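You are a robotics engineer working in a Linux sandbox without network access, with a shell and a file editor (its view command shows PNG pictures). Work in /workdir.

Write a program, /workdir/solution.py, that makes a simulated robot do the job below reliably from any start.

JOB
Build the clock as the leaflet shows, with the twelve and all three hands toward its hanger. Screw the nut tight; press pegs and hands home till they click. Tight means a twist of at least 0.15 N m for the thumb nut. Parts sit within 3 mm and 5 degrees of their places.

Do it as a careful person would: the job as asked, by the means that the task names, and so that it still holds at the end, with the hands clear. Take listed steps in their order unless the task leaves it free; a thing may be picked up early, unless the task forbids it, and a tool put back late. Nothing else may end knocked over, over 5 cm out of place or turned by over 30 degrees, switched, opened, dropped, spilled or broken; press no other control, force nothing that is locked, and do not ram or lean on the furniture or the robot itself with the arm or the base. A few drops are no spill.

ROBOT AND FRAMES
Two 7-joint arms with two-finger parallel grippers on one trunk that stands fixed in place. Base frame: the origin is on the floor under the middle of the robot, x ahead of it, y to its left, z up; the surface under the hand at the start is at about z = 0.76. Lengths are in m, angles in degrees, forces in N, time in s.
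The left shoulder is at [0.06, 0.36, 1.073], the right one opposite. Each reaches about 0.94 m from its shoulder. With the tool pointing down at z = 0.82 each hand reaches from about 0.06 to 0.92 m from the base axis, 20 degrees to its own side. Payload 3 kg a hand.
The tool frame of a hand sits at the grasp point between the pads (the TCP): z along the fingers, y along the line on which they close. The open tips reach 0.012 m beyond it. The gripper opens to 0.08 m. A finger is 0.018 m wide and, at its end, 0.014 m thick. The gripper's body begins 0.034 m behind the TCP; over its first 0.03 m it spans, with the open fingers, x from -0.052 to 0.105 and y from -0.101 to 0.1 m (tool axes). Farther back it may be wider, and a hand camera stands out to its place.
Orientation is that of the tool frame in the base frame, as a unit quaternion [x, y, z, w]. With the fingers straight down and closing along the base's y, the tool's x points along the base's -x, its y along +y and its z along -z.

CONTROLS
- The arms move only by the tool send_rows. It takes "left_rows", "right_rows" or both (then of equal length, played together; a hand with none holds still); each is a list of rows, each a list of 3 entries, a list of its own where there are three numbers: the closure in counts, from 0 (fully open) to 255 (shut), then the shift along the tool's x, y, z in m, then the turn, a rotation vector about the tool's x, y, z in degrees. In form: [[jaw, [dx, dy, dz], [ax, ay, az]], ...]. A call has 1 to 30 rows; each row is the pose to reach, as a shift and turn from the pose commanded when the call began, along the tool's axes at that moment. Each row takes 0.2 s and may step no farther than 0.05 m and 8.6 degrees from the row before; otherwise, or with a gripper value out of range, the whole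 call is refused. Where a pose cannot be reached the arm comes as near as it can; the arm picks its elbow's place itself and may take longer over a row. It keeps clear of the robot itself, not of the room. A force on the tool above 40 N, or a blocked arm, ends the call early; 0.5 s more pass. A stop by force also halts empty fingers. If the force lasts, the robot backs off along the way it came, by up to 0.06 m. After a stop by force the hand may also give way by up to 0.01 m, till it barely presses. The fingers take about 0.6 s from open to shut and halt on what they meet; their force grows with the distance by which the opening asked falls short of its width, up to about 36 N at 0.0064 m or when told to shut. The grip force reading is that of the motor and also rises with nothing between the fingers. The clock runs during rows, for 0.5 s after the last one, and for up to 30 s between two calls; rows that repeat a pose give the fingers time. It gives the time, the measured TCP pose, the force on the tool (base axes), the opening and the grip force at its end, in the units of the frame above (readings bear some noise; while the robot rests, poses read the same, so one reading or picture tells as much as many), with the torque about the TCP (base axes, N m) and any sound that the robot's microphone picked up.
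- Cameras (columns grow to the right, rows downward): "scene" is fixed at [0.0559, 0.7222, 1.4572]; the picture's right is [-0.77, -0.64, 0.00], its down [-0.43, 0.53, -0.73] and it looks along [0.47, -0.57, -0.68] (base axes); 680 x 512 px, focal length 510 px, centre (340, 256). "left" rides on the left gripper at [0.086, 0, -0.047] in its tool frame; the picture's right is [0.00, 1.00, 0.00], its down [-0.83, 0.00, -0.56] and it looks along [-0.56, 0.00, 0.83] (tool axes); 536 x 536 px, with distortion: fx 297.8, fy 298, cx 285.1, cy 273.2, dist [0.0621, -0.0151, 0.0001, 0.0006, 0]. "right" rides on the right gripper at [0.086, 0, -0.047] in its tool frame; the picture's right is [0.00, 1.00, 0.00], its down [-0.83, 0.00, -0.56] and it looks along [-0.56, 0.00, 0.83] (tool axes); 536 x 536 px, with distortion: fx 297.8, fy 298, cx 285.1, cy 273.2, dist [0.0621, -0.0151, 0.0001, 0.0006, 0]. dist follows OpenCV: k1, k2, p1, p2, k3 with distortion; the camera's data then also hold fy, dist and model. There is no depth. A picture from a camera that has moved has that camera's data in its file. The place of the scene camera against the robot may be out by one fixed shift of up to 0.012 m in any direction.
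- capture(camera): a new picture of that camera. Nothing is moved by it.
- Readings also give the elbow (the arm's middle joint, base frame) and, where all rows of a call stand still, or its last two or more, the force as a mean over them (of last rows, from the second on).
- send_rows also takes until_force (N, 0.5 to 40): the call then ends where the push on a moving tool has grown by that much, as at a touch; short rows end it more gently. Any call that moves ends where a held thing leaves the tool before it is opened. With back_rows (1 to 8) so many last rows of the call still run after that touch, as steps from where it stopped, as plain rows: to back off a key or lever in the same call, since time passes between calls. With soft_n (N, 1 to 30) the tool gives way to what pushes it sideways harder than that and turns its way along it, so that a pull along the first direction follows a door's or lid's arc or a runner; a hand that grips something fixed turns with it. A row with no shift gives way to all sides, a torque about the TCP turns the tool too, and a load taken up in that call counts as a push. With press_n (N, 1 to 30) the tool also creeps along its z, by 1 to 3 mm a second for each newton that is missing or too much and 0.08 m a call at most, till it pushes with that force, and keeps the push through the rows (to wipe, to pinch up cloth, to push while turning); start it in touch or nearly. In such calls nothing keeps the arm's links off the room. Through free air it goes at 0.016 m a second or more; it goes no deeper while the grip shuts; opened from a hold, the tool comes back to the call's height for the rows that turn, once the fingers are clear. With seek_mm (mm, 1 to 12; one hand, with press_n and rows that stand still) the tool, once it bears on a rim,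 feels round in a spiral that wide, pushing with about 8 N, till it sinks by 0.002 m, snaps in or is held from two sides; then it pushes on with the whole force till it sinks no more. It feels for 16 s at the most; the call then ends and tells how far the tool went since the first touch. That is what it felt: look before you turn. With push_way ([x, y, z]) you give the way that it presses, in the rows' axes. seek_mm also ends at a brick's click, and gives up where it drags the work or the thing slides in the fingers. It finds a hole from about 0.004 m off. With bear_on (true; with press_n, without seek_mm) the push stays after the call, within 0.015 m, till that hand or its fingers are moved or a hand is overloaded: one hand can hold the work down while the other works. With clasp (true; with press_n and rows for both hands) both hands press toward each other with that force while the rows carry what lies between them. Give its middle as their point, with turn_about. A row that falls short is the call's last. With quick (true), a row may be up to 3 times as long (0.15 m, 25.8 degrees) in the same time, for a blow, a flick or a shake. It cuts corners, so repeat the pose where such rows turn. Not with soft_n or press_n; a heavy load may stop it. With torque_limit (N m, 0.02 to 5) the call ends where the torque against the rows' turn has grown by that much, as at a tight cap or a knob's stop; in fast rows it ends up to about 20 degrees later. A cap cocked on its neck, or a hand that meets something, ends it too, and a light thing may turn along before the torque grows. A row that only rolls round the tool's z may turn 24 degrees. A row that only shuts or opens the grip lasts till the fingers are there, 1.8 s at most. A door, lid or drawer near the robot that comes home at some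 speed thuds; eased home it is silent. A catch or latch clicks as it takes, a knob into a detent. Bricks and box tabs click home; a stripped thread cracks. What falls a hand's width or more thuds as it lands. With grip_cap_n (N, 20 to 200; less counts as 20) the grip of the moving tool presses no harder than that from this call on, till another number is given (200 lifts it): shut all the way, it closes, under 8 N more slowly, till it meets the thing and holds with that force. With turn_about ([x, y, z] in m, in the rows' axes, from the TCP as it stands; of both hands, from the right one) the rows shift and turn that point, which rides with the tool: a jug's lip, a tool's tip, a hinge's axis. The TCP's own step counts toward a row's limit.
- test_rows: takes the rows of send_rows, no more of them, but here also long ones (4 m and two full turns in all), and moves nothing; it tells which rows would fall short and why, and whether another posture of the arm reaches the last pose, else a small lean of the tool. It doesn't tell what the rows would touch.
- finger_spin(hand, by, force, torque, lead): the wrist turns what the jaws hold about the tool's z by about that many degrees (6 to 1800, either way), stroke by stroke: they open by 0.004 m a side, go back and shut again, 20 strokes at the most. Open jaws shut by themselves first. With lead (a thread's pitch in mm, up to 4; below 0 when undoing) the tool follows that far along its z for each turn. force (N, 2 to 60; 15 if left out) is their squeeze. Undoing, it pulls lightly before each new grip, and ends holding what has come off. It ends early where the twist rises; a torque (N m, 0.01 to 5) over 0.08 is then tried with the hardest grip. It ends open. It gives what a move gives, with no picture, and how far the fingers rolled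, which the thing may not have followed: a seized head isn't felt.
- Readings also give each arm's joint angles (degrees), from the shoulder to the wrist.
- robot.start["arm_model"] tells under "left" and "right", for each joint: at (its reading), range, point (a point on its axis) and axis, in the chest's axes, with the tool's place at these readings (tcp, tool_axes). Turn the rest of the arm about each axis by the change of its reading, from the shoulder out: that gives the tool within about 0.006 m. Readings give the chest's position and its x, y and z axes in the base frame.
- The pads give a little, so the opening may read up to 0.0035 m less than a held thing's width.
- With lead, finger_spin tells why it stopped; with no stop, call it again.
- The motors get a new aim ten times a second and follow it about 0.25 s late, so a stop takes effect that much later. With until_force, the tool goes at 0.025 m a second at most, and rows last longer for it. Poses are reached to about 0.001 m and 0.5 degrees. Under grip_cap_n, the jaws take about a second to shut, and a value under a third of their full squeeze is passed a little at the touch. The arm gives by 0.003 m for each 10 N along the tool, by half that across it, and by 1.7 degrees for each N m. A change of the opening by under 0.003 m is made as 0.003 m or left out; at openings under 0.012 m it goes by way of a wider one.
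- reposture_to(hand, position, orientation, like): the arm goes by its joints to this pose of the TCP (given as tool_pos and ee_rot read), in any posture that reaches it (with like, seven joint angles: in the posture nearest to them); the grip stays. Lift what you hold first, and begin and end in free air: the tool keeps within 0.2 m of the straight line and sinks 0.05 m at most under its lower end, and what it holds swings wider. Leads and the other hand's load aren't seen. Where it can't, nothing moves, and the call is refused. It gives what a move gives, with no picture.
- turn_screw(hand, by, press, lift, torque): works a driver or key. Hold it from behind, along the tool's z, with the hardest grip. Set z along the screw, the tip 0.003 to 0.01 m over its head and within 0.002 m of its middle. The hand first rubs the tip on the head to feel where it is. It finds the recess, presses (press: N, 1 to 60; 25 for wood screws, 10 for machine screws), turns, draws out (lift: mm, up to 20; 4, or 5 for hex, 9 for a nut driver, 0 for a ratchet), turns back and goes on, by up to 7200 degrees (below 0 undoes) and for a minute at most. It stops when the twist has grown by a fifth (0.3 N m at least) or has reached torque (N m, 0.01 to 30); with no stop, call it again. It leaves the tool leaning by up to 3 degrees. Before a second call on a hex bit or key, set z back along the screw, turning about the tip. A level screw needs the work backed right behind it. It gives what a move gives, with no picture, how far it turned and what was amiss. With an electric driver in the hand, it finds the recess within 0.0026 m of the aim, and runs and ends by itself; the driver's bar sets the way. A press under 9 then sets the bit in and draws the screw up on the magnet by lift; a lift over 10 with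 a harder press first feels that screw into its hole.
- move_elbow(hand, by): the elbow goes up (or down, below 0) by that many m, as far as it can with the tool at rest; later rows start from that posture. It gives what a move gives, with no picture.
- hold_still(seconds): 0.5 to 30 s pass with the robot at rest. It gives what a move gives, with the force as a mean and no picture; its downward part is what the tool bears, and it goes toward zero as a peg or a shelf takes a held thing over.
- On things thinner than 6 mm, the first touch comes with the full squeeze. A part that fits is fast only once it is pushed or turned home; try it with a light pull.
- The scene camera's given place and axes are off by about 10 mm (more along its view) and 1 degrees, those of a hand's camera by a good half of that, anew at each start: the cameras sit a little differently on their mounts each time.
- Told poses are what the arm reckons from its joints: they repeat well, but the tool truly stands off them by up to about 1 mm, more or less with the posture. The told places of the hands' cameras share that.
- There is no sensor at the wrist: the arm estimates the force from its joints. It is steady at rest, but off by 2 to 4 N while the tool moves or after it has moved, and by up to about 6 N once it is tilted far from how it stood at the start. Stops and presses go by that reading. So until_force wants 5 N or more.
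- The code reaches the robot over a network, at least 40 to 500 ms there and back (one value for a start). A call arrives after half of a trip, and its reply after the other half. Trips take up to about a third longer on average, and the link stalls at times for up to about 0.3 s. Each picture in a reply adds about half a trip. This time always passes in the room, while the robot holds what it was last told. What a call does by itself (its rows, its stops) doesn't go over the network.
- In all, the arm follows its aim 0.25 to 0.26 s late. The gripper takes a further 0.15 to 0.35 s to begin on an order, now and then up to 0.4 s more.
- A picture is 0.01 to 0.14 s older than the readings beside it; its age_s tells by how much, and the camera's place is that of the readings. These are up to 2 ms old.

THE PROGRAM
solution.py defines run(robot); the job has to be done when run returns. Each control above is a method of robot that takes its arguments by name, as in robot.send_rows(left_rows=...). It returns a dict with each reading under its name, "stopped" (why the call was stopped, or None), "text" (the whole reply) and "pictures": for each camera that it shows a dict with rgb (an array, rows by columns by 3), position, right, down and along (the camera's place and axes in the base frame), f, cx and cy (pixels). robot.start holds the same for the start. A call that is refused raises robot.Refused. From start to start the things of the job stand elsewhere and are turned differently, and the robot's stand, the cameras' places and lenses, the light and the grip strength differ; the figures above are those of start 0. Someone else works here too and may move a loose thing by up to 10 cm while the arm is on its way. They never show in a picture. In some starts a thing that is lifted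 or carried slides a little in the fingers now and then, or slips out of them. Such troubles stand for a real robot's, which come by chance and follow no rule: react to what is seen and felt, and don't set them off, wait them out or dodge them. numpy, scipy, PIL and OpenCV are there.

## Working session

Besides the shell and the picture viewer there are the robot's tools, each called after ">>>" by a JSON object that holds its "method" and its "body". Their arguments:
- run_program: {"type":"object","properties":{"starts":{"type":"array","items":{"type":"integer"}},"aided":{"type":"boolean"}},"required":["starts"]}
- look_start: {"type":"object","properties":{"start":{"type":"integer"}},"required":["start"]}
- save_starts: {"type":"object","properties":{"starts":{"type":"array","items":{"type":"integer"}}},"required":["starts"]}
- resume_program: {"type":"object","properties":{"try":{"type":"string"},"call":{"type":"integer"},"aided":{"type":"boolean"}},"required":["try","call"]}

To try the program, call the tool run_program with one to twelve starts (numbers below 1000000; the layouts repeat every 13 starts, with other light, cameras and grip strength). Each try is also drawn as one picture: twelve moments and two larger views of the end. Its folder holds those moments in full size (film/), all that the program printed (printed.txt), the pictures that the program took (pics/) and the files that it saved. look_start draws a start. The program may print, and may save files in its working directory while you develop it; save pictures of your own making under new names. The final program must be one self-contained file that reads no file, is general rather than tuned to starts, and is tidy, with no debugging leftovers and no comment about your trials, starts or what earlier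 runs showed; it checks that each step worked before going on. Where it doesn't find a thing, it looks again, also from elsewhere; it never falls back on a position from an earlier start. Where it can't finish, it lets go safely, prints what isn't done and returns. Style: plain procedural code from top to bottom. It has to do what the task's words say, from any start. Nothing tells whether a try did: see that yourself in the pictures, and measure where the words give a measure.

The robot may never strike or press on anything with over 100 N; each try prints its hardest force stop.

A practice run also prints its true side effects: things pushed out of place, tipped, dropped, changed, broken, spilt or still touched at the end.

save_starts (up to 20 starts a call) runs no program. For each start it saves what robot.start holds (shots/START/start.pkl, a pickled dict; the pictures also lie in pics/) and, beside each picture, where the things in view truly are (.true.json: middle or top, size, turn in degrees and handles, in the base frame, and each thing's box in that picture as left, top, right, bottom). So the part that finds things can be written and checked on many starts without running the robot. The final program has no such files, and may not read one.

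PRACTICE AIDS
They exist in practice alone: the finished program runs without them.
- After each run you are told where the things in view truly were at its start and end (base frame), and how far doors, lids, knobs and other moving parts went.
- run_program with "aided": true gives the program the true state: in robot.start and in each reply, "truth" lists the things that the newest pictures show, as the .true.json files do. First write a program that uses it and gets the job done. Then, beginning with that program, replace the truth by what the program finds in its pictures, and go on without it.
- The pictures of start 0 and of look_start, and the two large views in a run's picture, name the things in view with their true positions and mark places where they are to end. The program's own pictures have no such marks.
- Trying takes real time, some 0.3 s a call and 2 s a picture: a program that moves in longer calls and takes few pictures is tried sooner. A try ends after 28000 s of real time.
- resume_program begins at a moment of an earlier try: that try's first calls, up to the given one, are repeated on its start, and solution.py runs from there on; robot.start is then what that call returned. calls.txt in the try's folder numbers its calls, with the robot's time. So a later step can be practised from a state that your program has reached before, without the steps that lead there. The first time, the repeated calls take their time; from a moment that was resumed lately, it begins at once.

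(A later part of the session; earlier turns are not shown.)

```bash
cd /workdir; cat dev/src/c_shapes.py; cat dev/build.sh; cat dev/debug.py; cat dev/x10.py; cat dev/x11.py; cat dev/xr.py; ls runs | tail -30
```

```text
# ---------------------------------------------------------------- outlines of the parts

def lathe(*profile):
    """A convex body of revolution about z, from (radius, height) pairs in millimetres."""
    around = np.linspace(0, 2 * np.pi, 20, endpoint=False)
    return np.concatenate([np.c_[r * np.cos(around), r * np.sin(around), np.full(20, z)]
                           for r, z in profile]) / 1000


def blade(height, *profile):
    """A flat, convex strip along x, from (distance, half width) pairs in millimetres."""
    return np.array([[x, side * half, height + rise] for x, half in profile
                     for side in (-1, 1) for rise in (0, 1)]) / 1000


# Each part's frame lies in the middle of its head or hub: z is up on the clock, x along a blade.
PEG_HEAD = lathe((7, -6), (7, 3), (4.5, 6))
PEG_CAP = lathe((7, 3), (4.5, 6))        # an upright peg's sides look dark
PEG = [PEG_HEAD, lathe((3, -6), (3, -12), (2, -13))]
HUB = lathe((7.5, -4.5), (7.5, 4.5))
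WHITE_STEP = lathe((2.8, 59), (2.8, 69))        # on the shaft; it hides the gold behind it
KINDS = {
    'rubber washer': {'colour': 'black', 'width': 0.026, 'height': 0.003,
                      'shape': [lathe((13, -1.5), (13, 1.5))]},
    'brass washer': {'colour': 'gold', 'width': 0.024, 'height': 0.002,
                     'shape': [lathe((12, -1), (12, 1))]},
    'nut': {'colour': 'gold', 'width': 0.027, 'height': 0.009,
            'shape': [lathe((13, -4.5), (13, 4.5))]},
    'red peg': {'colour': 'red', 'width': 0.014, 'height': 0.012, 'shape': PEG},
    'gold peg': {'colour': 'gold', 'width': 0.014, 'height': 0.012, 'shape': PEG},
    'hour hand': {'colour': 'black', 'width': 0.015, 'height': 0.009,
                  'shape': [HUB, blade(-4.5, (0, 2), (30, 1.8)),
                            blade(-4.5, (26, 1.5), (36, 5.5), (50, 0))]},
    'minute hand': {'colour': 'black', 'width': 0.015, 'height': 0.009,
                    'shape': [HUB, blade(-4.5, (0, 2), (50, 1.6)),
                              blade(-4.5, (45, 1.5), (58, 4), (80, 0))]},
    'second hand': {'colour': 'red', 'width': 0.013, 'height': 0.010,
                    'shape': [lathe((6.5, -5), (6.5, 3), (3, 5)), blade(-5, (0, 2), (70, 1.3), (84, 0))]},
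    'dial': {'colour': 'blue', 'width': 0.042, 'height': 0.010,
             'shape': [lathe((21, -5), (21, 5)), lathe((95, -13), (95, -5))]},
}
POINTERS = ('hour hand', 'minute hand', 'second hand')
LOOK_ALIKES = {'nut': 'brass washer', 'brass washer': 'nut',
               'hour hand': 'minute hand', 'minute hand': 'hour hand',
               'red peg': 'second hand', 'second hand': 'red peg'}
STEM_WIDTH, PEG_LENGTH, PEG_TIP = 0.006, 0.019, 0.013
# How high over the mat the middle of each part sits on the shaft.
SEATS = {'rubber washer': 0.0275, 'dial': 0.042, 'brass washer': 0.048, 'nut': 0.053,
         'hour hand': 0.063, 'minute hand': 0.073, 'second hand': 0.083}
# A blurred edge shows in a mask as this power of the share that the part fills.
EDGE_POWER = {'gold': 2.7, 'red': 2.3, 'black': 1.2, 'not white': 1}


def reach_of(shape):
    return max(norm(piece, axis=1).max() for piece in shape)


def make_patch(view, centre, colour, half, step):
    """The colour mask round a point, as a small pinhole camera aimed at that point sees it."""
    eye, camera_axes = camera_pose(view)
    distance = norm(centre - eye)
    along = (centre - eye) / distance
    right = unit(np.cross(camera_axes[:, 1], along))
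    down = np.cross(along, right)
    points = plane_points(centre, np.c_[down, right], half, step)
    colours, seen = sample(view, points)
    mask = fill_holes(colour_mask(colours, seen, colour, step))
    seen &= ~hidden(eye, points, centre, colour)
    grain = max(distance / view['focal'][0], 0.0005)
    blur = max(0.7, 0.8 * grain / step)
    return {'eye': eye, 'axes': np.c_[right, down, along], 'scale': distance / step, 'step': step,
            'mask': mask * seen, 'seen': seen,
            'response': np.linspace(0, 1, 256, dtype=np.float32) ** EDGE_POWER[colour],
            'blur': cv2.getGaussianKernel(2 * int(2.5 * blur + 0.5) + 1, blur),
            'weight': float(0.5 * np.sqrt(step * 0.0005) / grain)}


def silhouette(patch, shape, at, axes):
    """The mask that a shape in this pose would give."""
    size, fine = len(patch['mask']), 2
    canvas = np.zeros((size * fine, size * fine), np.uint8)
    for piece in shape:
        local = (piece @ axes.T + at - patch['eye']) @ patch['axes']
        pixels = local[:, :2] / local[:, 2:] * patch['scale'] * fine + (size * fine - 1) / 2
        hull = cv2.convexHull(np.round(16 * pixels).astype(np.int32))
        cv2.fillConvexPoly(canvas, hull, 0 if piece is WHITE_STEP else 255, shift=4)
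    drawn = cv2.resize(canvas, (size, size), interpolation=cv2.INTER_AREA)
    drawn = cv2.sepFilter2D(drawn, -1, patch['blur'], patch['blur'])
    return cv2.LUT(drawn, patch['response']) * patch['seen']


def mismatch(patches, shape, at, axes):
    return np.concatenate([(silhouette(patch, shape, at, axes) - patch['mask']).ravel() * patch['weight']
                           for patch in patches])


def overlap(patches, shape, at, axes):
    """How well the masks agree with a pose close to its outline, from 0 to 1."""
    both = either = 1e-9
    for patch in patches:
        drawn = silhouette(patch, shape, at, axes)
        near = cv2.dilate((drawn > 0.2).astype(np.uint8), disc(0.003 / patch['step']))
        both += np.minimum(drawn, patch['mask']).sum() * patch['weight']
        either += (np.maximum(drawn, patch['mask']) * near).sum() * patch['weight']
    return both / either if either > 1 else 0


def fit_pose(patches, shape, at, axes, slack, frame=np.eye(3), rounds=8):
    """Move a shape till it matches the patches. Returns its pose and what is left unexplained.

    `slack` tells how far it may be from the given pose: three shifts and three turns along the
    axes of `frame`. Where it is 0 the pose is held.
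    """
    slack = np.array(slack, float)
    free = np.flatnonzero(slack)
    probes = np.repeat([patches[0]['step'], np.degrees(patches[0]['step'] / reach_of(shape))], 3)

    def pose(change):
        return at + frame @ change[:3], turn(frame @ change[3:], 1) @ axes

    def residuals(change):
        return np.r_[mismatch(patches, shape, *pose(change)), change[free] / slack[free]]

    change = np.zeros(6)
    left = residuals(change)
    for _ in range(rounds):
        slopes = np.array([residuals(change + probe / 2) - residuals(change - probe / 2)
                           for probe in np.diag(probes)[free]])
        step = np.zeros(6)
        step[free] = -np.linalg.solve(slopes @ slopes.T, slopes @ left) * probes[free]
        share, tried = min(((k, residuals(change + k * step)) for k in (0.5, 1, 2.5)),
                           key=lambda option: option[1] @ option[1])
        if tried @ tried > left @ left - 0.02:
            break
        change, left = change + share * step, tried
    return (*pose(change), float(left @ left))
#!/bin/bash
# build.sh [extra.py]  -> debug build;  build.sh final -> final build
cd /workdir
if [ "$1" = final ]; then cat dev/src/*.py > solution.py; else cat dev/src/*.py dev/debug.py $1 > solution.py; fi
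python -m pyflakes solution.py 2>/dev/null; python -m py_compile solution.py && wc -l solution.py


# ================= development hooks (not part of the final program)
import pickle as _pk, time as _tm, traceback as _tb
_log=open('log.txt','w',buffering=1); _D={'n':0,'calls':0,'t0':_tm.time(),'truth':None}
np.set_printoptions(suppress=True,precision=4,linewidth=200)
def _L(*a): print(f"[{_D['calls']} {robot_state['readings']['time']:.0f}s {_tm.time()-_D['t0']:.0f}w]",*a,file=_log)
def _mm(v): return str((np.asarray(v)*1000).round(1).tolist())
_call=call
def call(control,**k):
    _D['calls']+=1
    r=_call(control,**k)
    if control=='capture': _D['truth']=r.get('truth'); _D['rgb']=r['pictures'][k['camera']]['rgb']
    else:
        x=[l[:200] for l in r['text'].split('\n') if not any(l.startswith(p) for p in ('left','right','chest','time','stops so'))]
        h=k.get('hand') or ('left' if 'left_rows' in k else 'right')
        if x or 'press_n' in k: _L('   ',control,h,{a:b for a,b in k.items() if a in ('press_n','seek_mm','until_force')},r[h+'_tool_pos'],'F',r[h+'_force'],'gap',r[h+'_finger_gap'],x)
    return r
_look=look
def look(arm):
    v=_look(arm); _D['n']+=1; v['n']=_D['n']; v['truth']=_D['truth']
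    d={k:x for k,x in v.items() if k not in ('rgb','open')}
    d.update(png=cv2.imencode('.png',_D['rgb'][...,::-1])[1],arms=arms,board=board,parts=parts,call=_D['calls'],joints={h:reading(h,'joint angles') for h in ARMS})
    _pk.dump(d,open(f"v{_D['n']:03d}.pkl",'wb')); return v
def _centre(name,at,axes):
    if 'peg' in name: return at-0.0035*axes[:,2]
    if name in POINTERS: return at+axes[:,0]*{'hour hand':.0213,'minute hand':.0363,'second hand':.0388}[name]
    return at-0.004*Z if name=='dial' else at
def _err(name,at,axes,truth=None):
    c=_centre(name,at,axes); key={'gold peg':'gold hour','red peg':'red hour'}.get(name,name)
    T=[t for t in (truth or _D['truth'] or []) if key in t['name'] and 'centre' in t]
    s=f"{name} b{_mm(to_board(at))} up{axes[2,2]:.2f} hd{heading(axes[:,0] if name in POINTERS or name=='dial' else -axes[:,2]):.1f}"
    if T:
        t=min(T,key=lambda t:norm(c-t['centre'])); s+=f" err{_mm(c-t['centre'])} true yaw{wrap(t.get('yaw',0)+90):.0f} tilt{t.get('tilt')}"
    return s
def _wrap(name,after=None,before=None):
    f=globals()[name]
    def g(*a,**k):
        if before: before(*a,**k)
        t=_tm.process_time(); r=f(*a,**k)
        if after: _L(name,f'v{_D["n"]} {_tm.process_time()-t:.1f}c',after(r,*a,**k))
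        return r
    globals()[name]=g
def _held(arm):
    l=arms[arm]['load']; return f"{arm} hold{_mm(l['at'])} ax{l['axes'][:,2].round(2)} "+_err(l['kind'],arms[arm]['at']+arms[arm]['axes']@l['at'],arms[arm]['axes']@l['axes'])
def _ypr(R): y,p,r=Rotation.from_matrix(R@np.diag([-1.,1,-1])).as_euler('ZYX',degrees=True); return [round(y),round(p),round(-r)]
_wrap('calibrate',lambda r,h:f"{h} {_mm(arms[h]['calibration'][:3])} {arms[h]['calibration'][3:].round(2)} off{_mm(arms[h]['offset'])} board{board['at']} {heading(board['axes'][:,0]):.2f}")
_wrap('list_parts',lambda _r,r:''.join('\n      '+_err(p['kind'],p['at'],p['axes'],[t for v in r for t in v['truth'] or []])+f" q{p.get('quality',0):.2f}" for p in parts))
_wrap('look_again',lambda r,p,v:_err(p['kind'],p['at'],p['axes'])+f" q{p.get('quality',0):.2f} n{len(v)}")
_wrap('plan_grip',lambda r,*a:r and f"{r['arm']} {r['use']} c{r['cost']:.1f} {_ypr(r['axes'])} b{_mm(to_board(r['at']))} w{r['width']} o{r['opening']:.3f}")
_wrap('pick_up',lambda r,*a,**k:f"{a[1]['arm']} {a[1]['use']} gap {reading(a[1]['arm'],'finger_gap')}")
_wrap('look_again_at_dial',lambda r,p,v:_err(p['kind'],p['at'],p['axes']))
_wrap('see_load',lambda r,v:_held(v['arm']),lambda v:_L('  prior',_held(v['arm'])))
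_wrap('see_held_dial',lambda r,v:_held(v['arm']),lambda v:_L('  prior',_held(v['arm'])))
_wrap('locate_shaft',lambda r,*a:f"{r} {board['shaft']}")
_wrap('locate_hanger',lambda r,*a:f"{r} {heading(board['hanger']):.2f}")
_wrap('track_dial',lambda r,*a:f"{board['face']} {board['twelve']:.2f}")
_wrap('seen_on_shaft',lambda r,n,v:r and _err(n,*r))
_wrap('peg_stands',lambda r,a,h:f"{h} {r}")
for _n in ('put_down','hand_over','press_from_above','turn_to_hanger','tip_over','step_aside'): _wrap(_n,lambda r,*a:f"{a[0]} {r}")
_wrap('attempt',lambda r,s,x:f"==== {s.__name__} {x} {r}")
_print=print
def print(*a,**k):
    if 'file' not in k: _L('PRINT',*a,'' if _tb.format_exc().startswith(('NoneType')) or 'Setback:' in _tb.format_exc().splitlines()[-1] else _tb.format_exc())
    _print(*a,**k)
_run=run
def run(robot):
    try: _run(robot)
    except Exception: _print(_tb.format_exc()[-1200:]); _L(_tb.format_exc())
_wrap('measure_clock',lambda r,a:_err('dial',*r)+f" hanger{heading(board['hanger']):.1f} shaft{board['shaft']}")
def _hole_err(arm):
    T=_D['truth'] or []; l=arms[arm]['load']; c=arms[arm]['at']+arms[arm]['axes']@l['at']
    P=[t for t in T if 'hour peg' in t['name'] and 'centre' in t]; D=[t for t in T if 'dial' in t['name'] and 'centre' in t]
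    if not P or not D: return ''
    p=min(P,key=lambda t:norm(c-t['centre'])); h=min((np.array(D[0]['centre'])+turn(Z,D[0]['yaw']+90)@x for x in DIAL_HOLES),key=lambda h:norm(level(h-c)))
    tip=arms[arm]['at']+arms[arm]['axes']@tip_of_peg(arm); mine=min((hole_at(k) for k in range(12)),key=lambda h:norm(level(h-c)))
    return f" true peg-hole{_mm(arms[arm]['axes'].T@level(p['centre']-h))} mine tip-hole{_mm(arms[arm]['axes'].T@(tip-mine))}"
_wrap('see_tip',lambda r,v:_held(v['arm'])+_hole_err(v['arm']))
_wrap('touch_with_peg',lambda r,a,s:f"{r:.4f} miss{_mm(arms[a]['axes'].T@(arms[a]['at']+arms[a]['axes']@tip_of_peg(a)-s))}")
_wrap('shove',lambda r,p:p['kind'])
_wrap('plan_shove',lambda r,p:r and f"{r[0]} {_ypr(r[1])} {_mm(to_board(r[2]))} {_mm(to_board(r[3]))}")

def _truth_near(arm,at):
    v=look_at(arm,at,0.2,30); T=[t for t in v['truth'] if 'peg' in t['name'] and t['centre'][2]<0.79]
    if not T: return None,''
    t=min(T,key=lambda t:norm(np.array(t['centre'])-at)); c=np.array(t['centre']); d=level(c-board['shaft'])
    return c,f"{_mm(d)} r{norm(d)*1000:.0f} yaw{t['yaw']} tilt{t.get('tilt')}"
_handiness=handiness
def handiness(p): return _handiness(p)+30*(norm(level(p['at']-board['shaft']))<0.125)
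_shove=shove
def shove(p):
    _L('TRUE before',_truth_near('left',p['at']+0.02*unit(level(p['at']-board['shaft'])))[1]); _shove(p)
def run(robot):
    start_up(robot)
    for s in ((take_stock,None),(secure_edge_pegs,None),(fit_washer,'rubber washer'),(fit_dial,'dial'),(fit_washer,'brass washer'),(screw_nut,'nut')): attempt(*s)
    rng=np.random.default_rng(int(board['at'][0]*1000+board['at'][1]*7000)%1000)
    corners=list(rng.permutation([-68,-112,68,112,-22,158,-158,22]))
    for hour,ang in zip((1,2,4,5,7,8),corners):
        try:
            arm=fetch('gold peg',hole_at(hour)); out=turn(Z,ang)@X; spot=board['shaft']+0.104*out
            for yaw in (ang+180,ang):
                axes=attitude(yaw); j=posture_for(arm,at_height(spot,0.09),axes)
                if j is not None: break
            travel(arm,j,axes); move(arm,at_height(spot+0.002*out,0.045),step=0.01); let_go(arm,0.024); move(arm,at_height(spot,0.1))
            c,s=_truth_near(arm,spot+0.02*out); _L('DROPPED',ang,s)
            goal=board['shaft']+0.096*(turn(Z,ang)@X); way=unit(level(goal-c))
            if 0.008<norm(level(goal-c))<0.06 and way@out<-0.4:
                axes=attitude(heading(way)); a=at_height(c-0.025*way,0.015); b=at_height(goal-0.024*way,0.015)
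                if crowding(gripper_points(0)@axes.T+b,axes,obstacles())>3 or posture_for(arm,a+0.05*Z,axes) is None: axes=attitude(heading(way)+180)
                if crowding(gripper_points(0)@axes.T+b,axes,obstacles())<5 and posture_for(arm,a+0.05*Z,axes) is not None:
                    travel(arm,posture_for(arm,a+0.05*Z,axes),axes); move(arm,a+0.05*Z,axes,0); move(arm,a,step=0.01,until_force=9); move(arm,b,step=0.003,until_force=7); back_off(arm,0.06)
                    _L('PUSHED',_truth_near(arm,spot+0.02*out)[1])
            list_parts(look_over())
        except Exception: _L(_tb.format_exc())
        attempt(set_peg,hour)
    attempt(draw_back,None)

ATTEMPTS=3
_wrap('spin_nut',lambda r,a,*b,**k:f"{r} {reading(a,'joint angles')}")
_wrap('leave_shaft',lambda r,a:f"{reading(a,'joint angles')}")
def run(robot):
    try:
        restore(robot,'042_start10',55)
        board.setdefault('last arm','right')
        arm='right'
        _L('dial off',off_hanger(measure_clock(arm)))
        attempt(lambda n,a: screw_nut(n,True),'nut')
        _L('dial off',off_hanger(measure_clock(arm)))
    except Exception: _L(_tb.format_exc())

def restore(robot,run,n):
    start=robot.start
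    d=_pk.load(open(f'/workdir/runs/{run}/v{n:03d}.pkl','rb'))
    st=_pk.load(open('/workdir/shots/0/start.pkl','rb'))
    robot_state.update(robot=robot, readings=dict(start), model=start.get('arm_model',st['arm_model']), clicks=0,
                       chest_at=np.array(start['chest position']), chest_axes=np.transpose(start['chest axes']))
    arms.update(d['arms']); board.clear(); board.update(blocked=[]); board.update(d['board']); parts[:]=d['parts']
    for h in ARMS: adopt_pose(h); arms[h]['aim']=arms[h]['axes']
042_start1
042_start10
042_start12
042_start3
043_start10
044_start10
045_start200
045_start201
045_start202
045_start203
045_start204
045_start205
045_start206
045_start207
045_start208
045_start209
045_start210
045_start211
046_start212
046_start213
046_start214
046_start215
046_start216
046_start217
046_start218
046_start219
046_start220
046_start221
046_start222
046_start223
```

```bash
cd /workdir; cat runs/046_start216/printed.txt; ls runs/046_start216; ls runs/046_start216/pics | grep png | sed -n 1,400p | tr '\n' ' ' | cut -c1-3000; cat dev/pm.py; echo; cat runs/046_start213/printed.txt; head -c 1500 runs/046_start213/calls.txt
```

```text
Setback: the nut slipped out of the fingers.
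Setback: the nut did not come tight.
Setback: the dial turned with the nut.
Setback: the dial and its hanger are not in sight.
The clock is built.
calls.txt
film
film.png
pics
printed.txt
solution.py
000_left.png 000_right.png 000_scene.png 006_right.png 009_right.png 011_right.png 014_right.png 016_right.png 018_right.png 021_right.png 023_right.png 028_left.png 030_left.png 033_left.png 035_left.png 037_left.png 040_left.png 042_left.png 046_right.png 048_right.png 051_right.png 055_left.png 057_left.png 060_right.png 063_right.png 077_right.png 081_right.png 088_right.png 090_right.png 099_right.png 101_right.png 103_left.png 107_left.png 118_left.png 126_left.png 128_left.png 130_right.png 134_right.png 142_right.png 144_right.png 152_right.png 154_right.png 156_right.png 160_right.png 169_right.png 171_right.png 173_right.png 178_left.png 180_left.png 183_right.png 185_right.png 187_right.png 189_right.png 192_right.png 200_right.png 202_right.png 227_right.png 229_right.png 232_right.png 243_right.png 245_left.png 263_right.png 266_right.png 268_right.png 273_left.png 275_left.png 277_right.png 279_right.png 282_left.png 286_left.png 293_left.png 295_left.png 313_left.png 315_left.png 317_left.png 319_left.png 321_left.png 324_left.png 331_left.png 334_left.png 343_right.png 345_right.png 348_right.png 352_left.png 354_left.png 356_left.png 358_left.png 360_left.png 362_left.png 365_left.png 374_left.png 376_left.png 378_left.png 380_left.png 382_right.png 384_right.png 387_right.png 391_left.png 393_left.png 395_left.png 397_left.png 399_left.png 401_left.png 405_left.png 419_left.png 421_left.png 423_left.png 426_right.png 429_right.png 440_right.png 443_right.png 452_right.png 454_left.png 461_left.png 465_left.png 474_left.png 477_left.png 486_left.png 488_right.png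 496_right.png 499_right.png 507_right.png 510_right.png 513_right.png 516_right.png 526_right.png 528_left.png 536_left.png 539_left.png 550_left.png 553_left.png 559_right.png 562_right.png 571_right.png 573_left.png 582_left.png 585_left.png 593_right.png 596_right.png 603_right.png 606_right.png 614_right.png 617_right.png 623_right.png 626_right.png 634_right.png 637_right.png 647_right.png 649_left.png 656_left.png 659_left.png 668_right.png 671_right.png 680_right.png 682_left.png 689_left.png 692_left.png 702_right.png 705_right.png 714_right.png 716_left.png 724_left.png 727_left.png 738_right.png 741_right.png 751_right.png 753_left.png 761_left.png 764_left.png 774_right.png 777_right.png 786_right.png 788_left.png 796_left.png 799_left.png 807_right.png 810_right.png 821_right.png 823_left.png 830_left.png 833_left.png 843_right.png 846_right.png 853_right.png 855_right.png 857_right.png 866_right.png 868_right.png 870_right.png 873_left.png 876_left.png 890_right.png 893_right.png 900_right.png 902_right.png 904_right.png 911_right.png 913_right.png 917_right.png 923_right.png 925_right.png 927_left.png 930_left.png 938_left.png 940_left.png 942_left.png 951_left.png 953_left.png 
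# pm.py run n n ... -> /tmp/o.png montage of the program's pictures
import sys,glob,cv2,numpy as np
ims=[]
for n in sys.argv[2:]:
    f=glob.glob(f'/workdir/runs/{sys.argv[1]}/pics/{int(n):03d}_*.png')[0]
    im=cv2.resize(cv2.imread(f),(400,400),interpolation=cv2.INTER_AREA); cv2.putText(im,f.split('/')[-1][:-4],(5,20),0,0.6,(0,0,255),2); ims.append(im)
while len(ims)%4: ims.append(0*ims[0])
cv2.imwrite('/tmp/o.png',np.vstack([np.hstack(ims[i:i+4]) for i in range(0,len(ims),4)]))

Setback: the rubber washer slipped out of the fingers.
Setback: the fingers did not close on the rubber washer.
Setback: the fingers did not close on the rubber washer.
Setback: the fingers did not close on the rubber washer.
Setback: the fingers did not close on the rubber washer.
Setback: the fingers did not close on the rubber washer.
Setback: the fingers did not close on the rubber washer.
Setback: the fingers did not close on the rubber washer.
Not done: rubber washer, dial, brass washer, nut, peg 12, peg 3, peg 6, peg 9, peg 1, peg 2, peg 4, peg 5, peg 7, peg 8, peg 10, peg 11, hour hand, minute hand, second hand.
1 0.8 s send_rows
2 1.7 s send_rows
3 3.7 s reposture_to
4 3.9 s capture
5 4.9 s send_rows
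6 7.1 s reposture_to
7 8.9 s reposture_to
8 9.0 s capture
9 11.0 s reposture_to
10 11.2 s capture
11 13.1 s reposture_to
12 13.2 s capture
13 15.0 s reposture_to
14 15.1 s capture
15 17.6 s reposture_to
16 17.7 s capture
17 20.0 s reposture_to
18 20.2 s capture
19 21.9 s reposture_to
20 22.0 s capture
21 23.5 s send_rows
22 26.2 s reposture_to
23 29.6 s reposture_to
24 29.8 s capture
25 31.2 s reposture_to
26 31.4 s capture
27 33.1 s reposture_to
28 33.2 s capture
29 35.0 s reposture_to
30 35.3 s capture
31 37.2 s reposture_to
32 37.3 s capture
33 39.1 s reposture_to
34 39.2 s capture
35 40.7 s reposture_to
36 40.9 s capture
37 45.2 s reposture_to
38 47.8 s reposture_to
39 47.9 s capture
40 50.0 s reposture_to
41 50.2 s capture
42 52.4 s reposture_to
43 52.5 s capture
44 56.8 s reposture_to
45 59.5 s reposture_to
46 59.7 s capture
47 61.9 s reposture_to
48 62.0 s capture
49 93.1 s reposture_to
50 93.2 s capture
51 96.3 s send_rows
52 98.4 s send_rows
53 98.5 s capture
54 101.8 s send_rows
55 103.4 s send_rows
56 104.7 s send_rows
57 105.9 s send_rows
58 107.7 s reposture_to
59 109.2 s send_rows
60 112.2 s reposture_to
61 112.3 s capture
62 113.7 s reposture_to
63 113.9 s capture
64 116.9 s reposture_to
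65 117.0 s capture
66 121.2 s reposture_to
67 123.3 s reposture_to
68 123.5 s capture
69 125.7 s reposture_to
70 125.8 s capture
71 152.5 s reposture_to
72 152.6 s capture
73 153.8 s send
```

```bash
cd /workdir; grep -n "finger_spin" -A1 runs/046_start216/calls.txt | cut -c1-220; echo; grep -n "finger_spin" runs/046_start215/calls.txt | cut -c1-220
```

```text
180:180 369.5 s finger_spin
181-181 370.7 s send_rows
182:182 431.8 s finger_spin
183-183 433.1 s send_rows
184:184 493.8 s finger_spin
185-185 495.1 s send_rows
186:186 556.0 s finger_spin
187-187 557.2 s send_rows
188:188 617.9 s finger_spin
189-189 619.1 s send_rows
--
264:264 804.8 s finger_spin
265-265 806.1 s send_rows
266:266 867.4 s finger_spin
267-267 869.6 s send_rows
268:268 913.0 s finger_spin
269-269 914.0 s send_rows
--
286:286 952.4 s finger_spin
287-287 953.6 s send_rows
--
326:326 1039.1 s finger_spin
327-327 1040.3 s send_rows
--
364:364 1171.8 s finger_spin
365-365 1173.1 s send_rows
366:366 1234.4 s finger_spin
367-367 1235.4 s send_rows
368:368 1315.9 s finger_spin
369-369 1317.1 s send_rows

181:181 360.7 s finger_spin
183:183 423.5 s finger_spin
185:185 485.4 s finger_spin
187:187 547.4 s finger_spin
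189:189 609.4 s finger_spin
```

```bash
cd /workdir; python dev/pm.py 046_start216 192 200 202 227 263 266 268 273 275 277 279 282 286 293 295 313; cp /tmp/o.png /tmp/o1.png; python dev/pm.py 046_start216 315 317 319 321 324 331 334 343 345 352 354 356 358 360 362 365; cp /tmp/o.png /tmp/o2.png; sed -n 185,400p runs/046_start216/calls.txt | awk '{printf "%s:%s ",$1,$4}' | sed 's/send_rows/s/g; s/reposture_to/r/g; s/capture/C/g'
```

```text
185:s 186:finger_spin 187:s 188:finger_spin 189:s 190:s 191:s 192:r 193:C 194:s 195:C 196:s 197:r 198:C 199:s 200:s 201:s 202:s 203:r 204:r 205:r 206:r 207:r 208:C 209:s 210:C 211:s 212:s 213:s 214:s 215:s 216:r 217:r 218:r 219:s 220:s 221:s 222:s 223:s 224:s 225:s 226:r 227:C 228:r 229:r 230:C 231:r 232:C 233:s 234:r 235:r 236:C 237:r 238:C 239:r 240:C 241:s 242:C 243:r 244:r 245:C 246:s 247:s 248:C 249:s 250:s 251:s 252:s 253:r 254:r 255:C 256:s 257:C 258:s 259:s 260:s 261:s 262:s 263:s 264:finger_spin 265:s 266:finger_spin 267:s 268:finger_spin 269:s 270:s 271:r 272:C 273:s 274:C 275:r 276:C 277:r 278:C 279:s 280:C 281:s 282:r 283:C 284:s 285:s 286:finger_spin 287:s 288:s 289:r 290:C 291:s 292:r 293:C 294:s 295:s 296:s 297:s 298:s 299:s 300:r 301:C 302:r 303:C 304:r 305:r 306:C 307:s 308:r 309:r 310:C 311:r 312:C 313:r 314:C 315:s 316:C 317:r 318:C 319:s 320:C 321:s 322:r 323:C 324:s 325:s 326:finger_spin 327:s 328:s 329:r 330:r 331:C 332:s 333:C 334:r 335:C 336:r 337:C 338:r 339:C 340:r 341:C 342:r 343:r 344:C 345:s 346:r 347:r 348:C 349:r 350:C 351:r 352:C 353:s 354:C 355:r 356:C 357:s 358:C 359:s 360:r 361:C 362:s 363:s 364:finger_spin 365:s 366:finger_spin 367:s 368:finger_spin 369:s 370:s 371:r 372:C 373:s 374:C 375:r 376:C 377:r 378:r 379:C 380:s 381:s 382:C 383:s 384:s 385:s 386:s 387:r 388:s 389:s 390:s 391:s 392:r 393:C 394:s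 395:s 396:C 397:s 398:s 399:s 400:s 
```

View /tmp/o1.png

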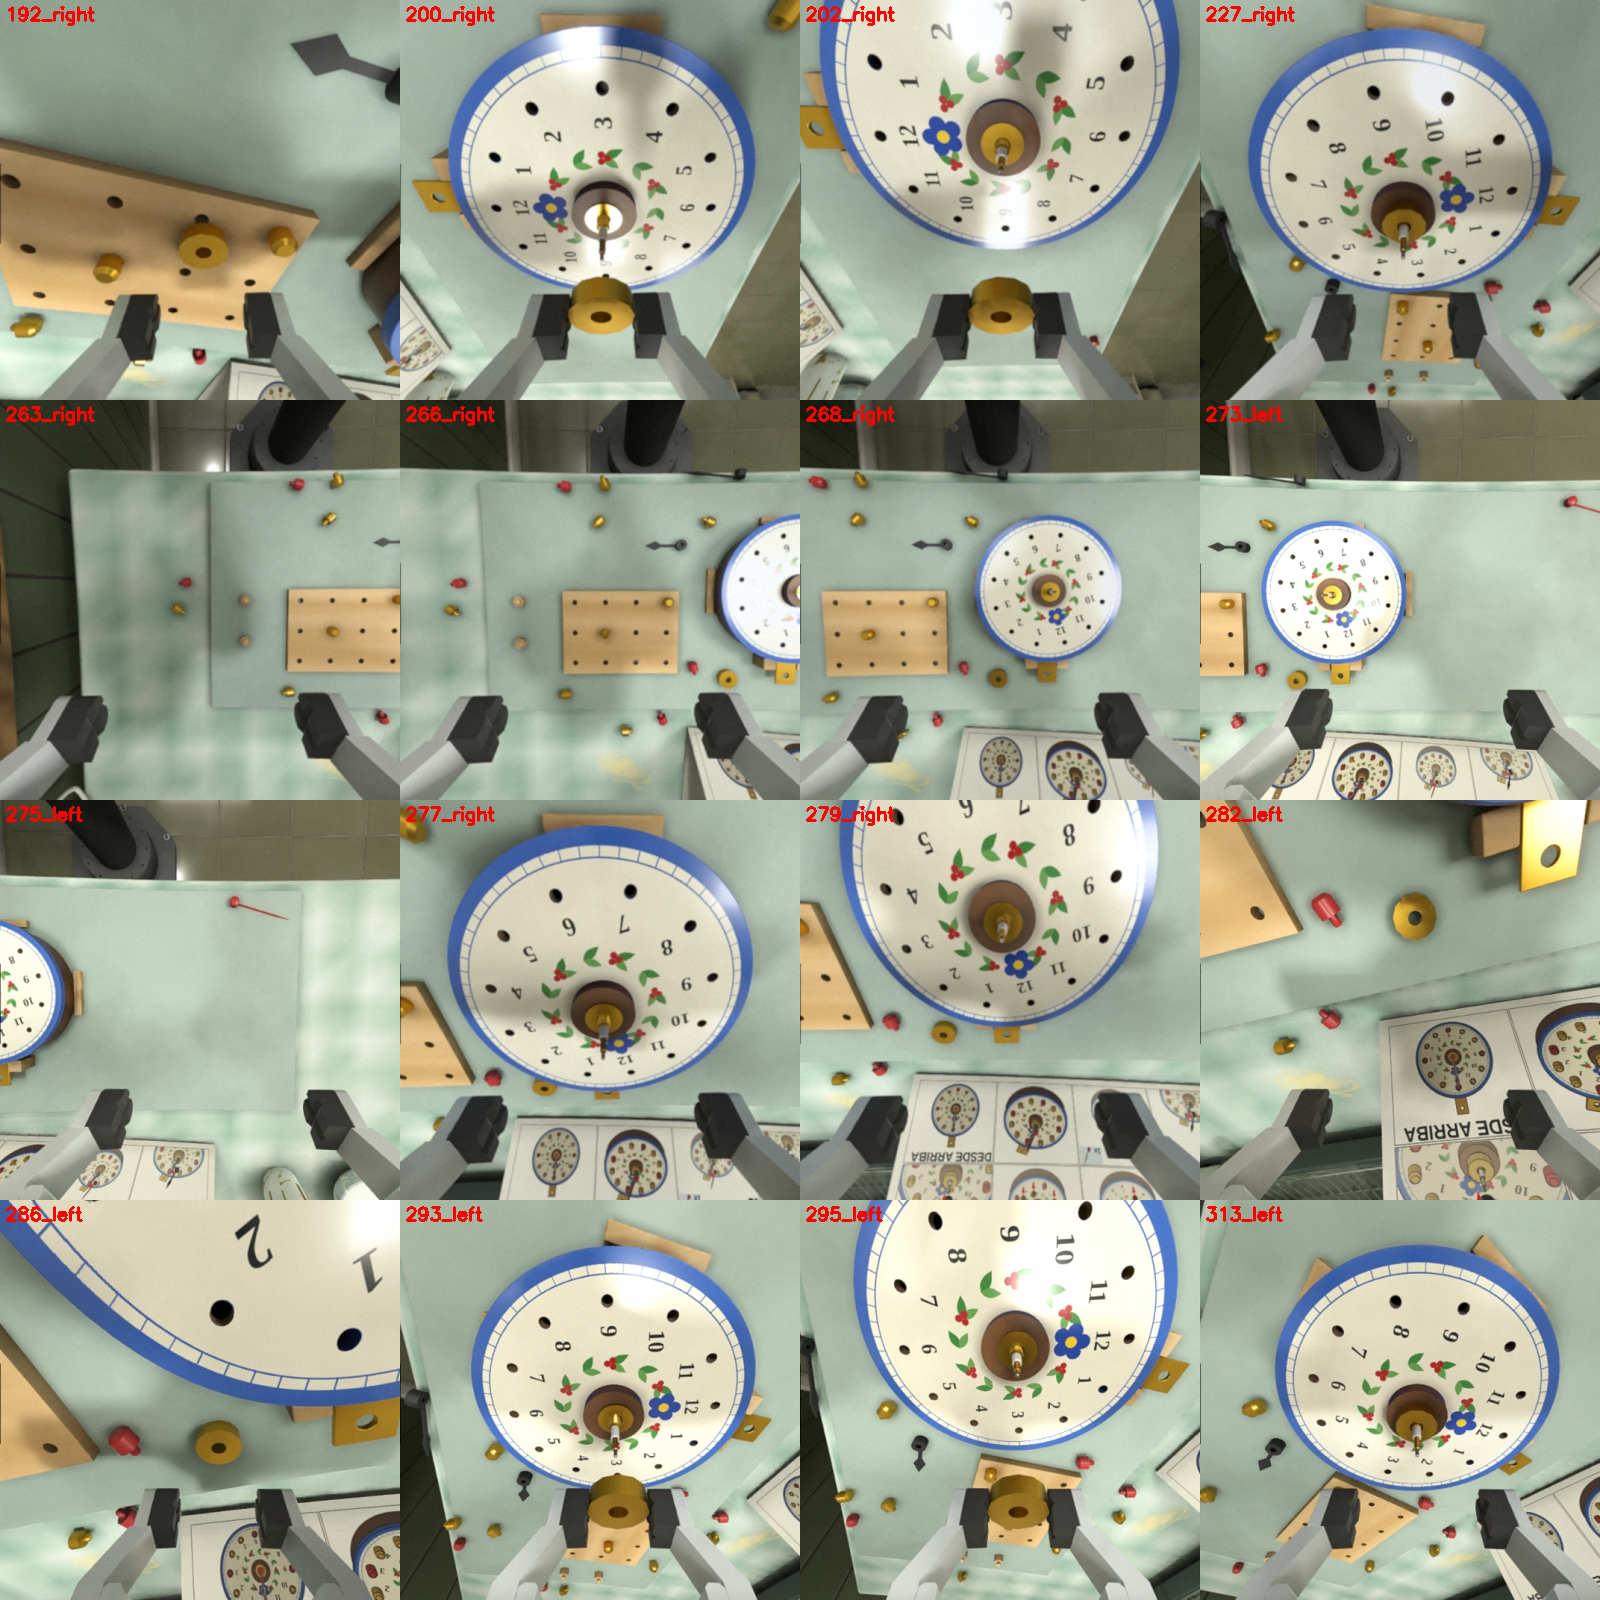

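View /tmp/o2.png

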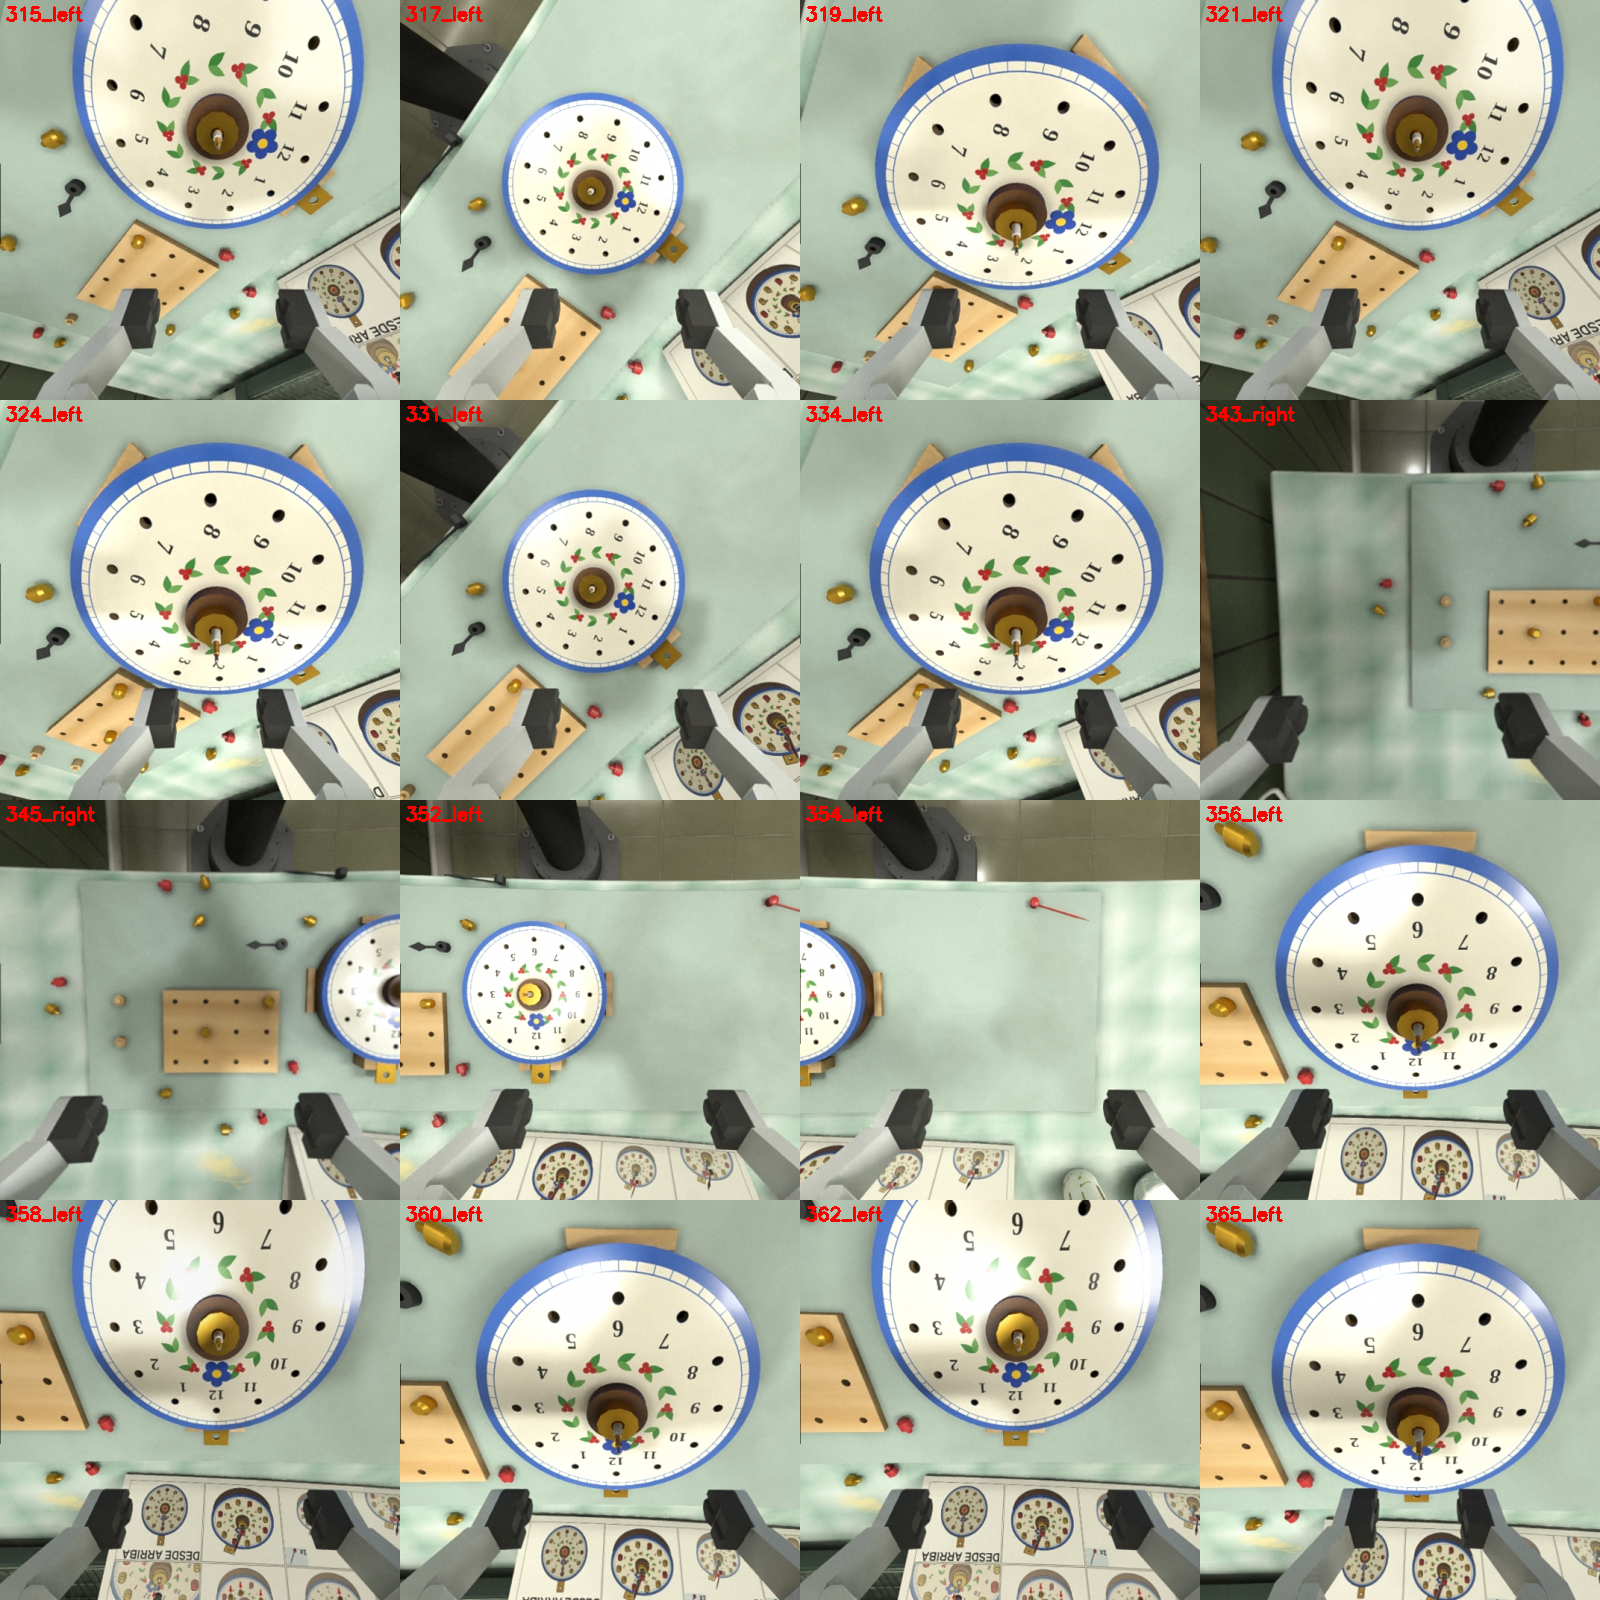

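```bash
cd /workdir; python dev/pm.py 046_start216 374 376 378 380 395 397 405 419 421 423 951 953; cat dev/src/e_find.py | sed -n '/^def locate_hanger/,/^def [a-z_]*(/p;/^def dial_on_shaft/,/^def [a-z_]*(/p;/^def locate_shaft/,/^def [a-z_]*(/p;/^def fit_holes/,/^def [a-z_]*(/p'
```

```text
def fit_holes(views, pattern, at, axes, slack, tolerances, calibration=()):
    """Fit a flat pattern of holes to the dark spots in the views, more strictly round by round.

    `slack` tells how far it may shift and turn; where it is 0 the pose is held. With a calibration,
    that of the camera is fitted too. Returns the pose, the calibration and how many spots agree.
    """
    slack = np.r_[slack, [0.02, 0.02, 0.02, 2, 2, 2][:len(calibration)]]

    def holes(change):
        return pattern @ (turn(change[3:6], 1) @ axes).T + at + change[:3]

    def residuals(shares):
        change = shares * slack
        trial = calibration + change[6:] if len(calibration) else None
        return np.concatenate([(project(view, holes(change)[which], trial) - seen).ravel() * 2
                               for view, seen, which in pixels] + [shares])

    for tolerance in tolerances:
        pixels, half = [], np.abs(pattern[:, :2]).max(0) + tolerance + 0.008
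        for view in views:
            spots = np.reshape(dark_spots(view, at, axes, half), (-1, 3))
            apart = norm(spots[:, None] - holes(0 * slack), axis=2)
            near = apart.min(1) < tolerance
            pixels.append((view, project(view, spots[near]), apart.argmin(1)[near]))
        fit = least_squares(residuals, 0 * slack, loss='soft_l1')
        change = fit.x * slack
        at, axes, calibration = at + change[:3], turn(change[3:6], 1) @ axes, calibration + change[6:]
    misses = norm(fit.fun[:-len(slack)].reshape(-1, 2), axis=1) / 2
    return at, axes, calibration, int(np.sum(misses < 2))


def calibrate(arm):
def locate_shaft(views, search=0.0):
    """Measure where the shaft stands. Returns whether the pictures bear it out."""
    shape, guess = shaft_shape(), board['shaft']
    patches = []
    for view in views:
        patch = make_patch(view, guess + 0.055 * Z, 'gold', 0.034 + search, 0.0004 + search / 40)
        load = arms[view['arm']]['load']
        if load:
            screen_off(patch, KINDS[load['kind']]['shape'], view['at'] + view['axes'] @ load['at'],
                       view['axes'] @ load['axes'])
        for name, seat in SEATS.items():
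            if name in POINTERS and name in board['fitted']:
                screen_off(patch, KINDS[name]['shape'], guess + seat * Z, turn(Z, heading(board['hanger'])))
        patches.append(patch)
    span = np.linspace(-1, 1, 9) * max(search, 0.004)
    start = min(guess + grid_points(span, span, [0]),
                key=lambda at: np.sum(mismatch(patches, shape, at, np.eye(3)) ** 2))
    at, axes, _ = fit_pose(patches, shape, at_height(start, 0), np.eye(3), [0.01, 0.01, 0.0003, 0, 0, 0])
    found = overlap(patches, shape, at, axes) > 0.45
    if found:
        if 'face' in board:
            board['face'] = board['face'] + level(at - guess)
        board['shaft'] = at
    return found


def locate_hanger(view):
def locate_hanger(view):
    """Find the way from the shaft to the brass hanger. Returns whether it shows."""
    bearings = np.radians(np.arange(0, 360, 0.25))
    ways = np.c_[np.cos(bearings), np.sin(bearings), 0 * bearings]
    radii = np.linspace(0.097, 0.126, 30)
    colours, seen = sample(view, at_height(board['shaft'], HANGER_TOP) + ways[:, None] * radii[:, None])
    gold = colour_mask(colours, seen, 'gold', 0.001).mean(1)
    share = ndimage.uniform_filter1d(gold, 52, mode='wrap')
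    near = ways @ ways[share.argmax()] > np.cos(np.radians(8.5))
    if share.max() < 0.5 or seen[near].mean() < 0.98:
        return False
    board['hanger'] = unit(gold[near] @ ways[near])
    return True


def flower_turn(views, face, axes):
def dial_on_shaft(views):
    count, face, axes = fit_dial_face(views, at_height(board['shaft'], DIAL_FACE), np.eye(3), 0)
    return dial_pose(views, face, axes, board['hanger']) if count >= 6 else None


def spot_rim(views):
```

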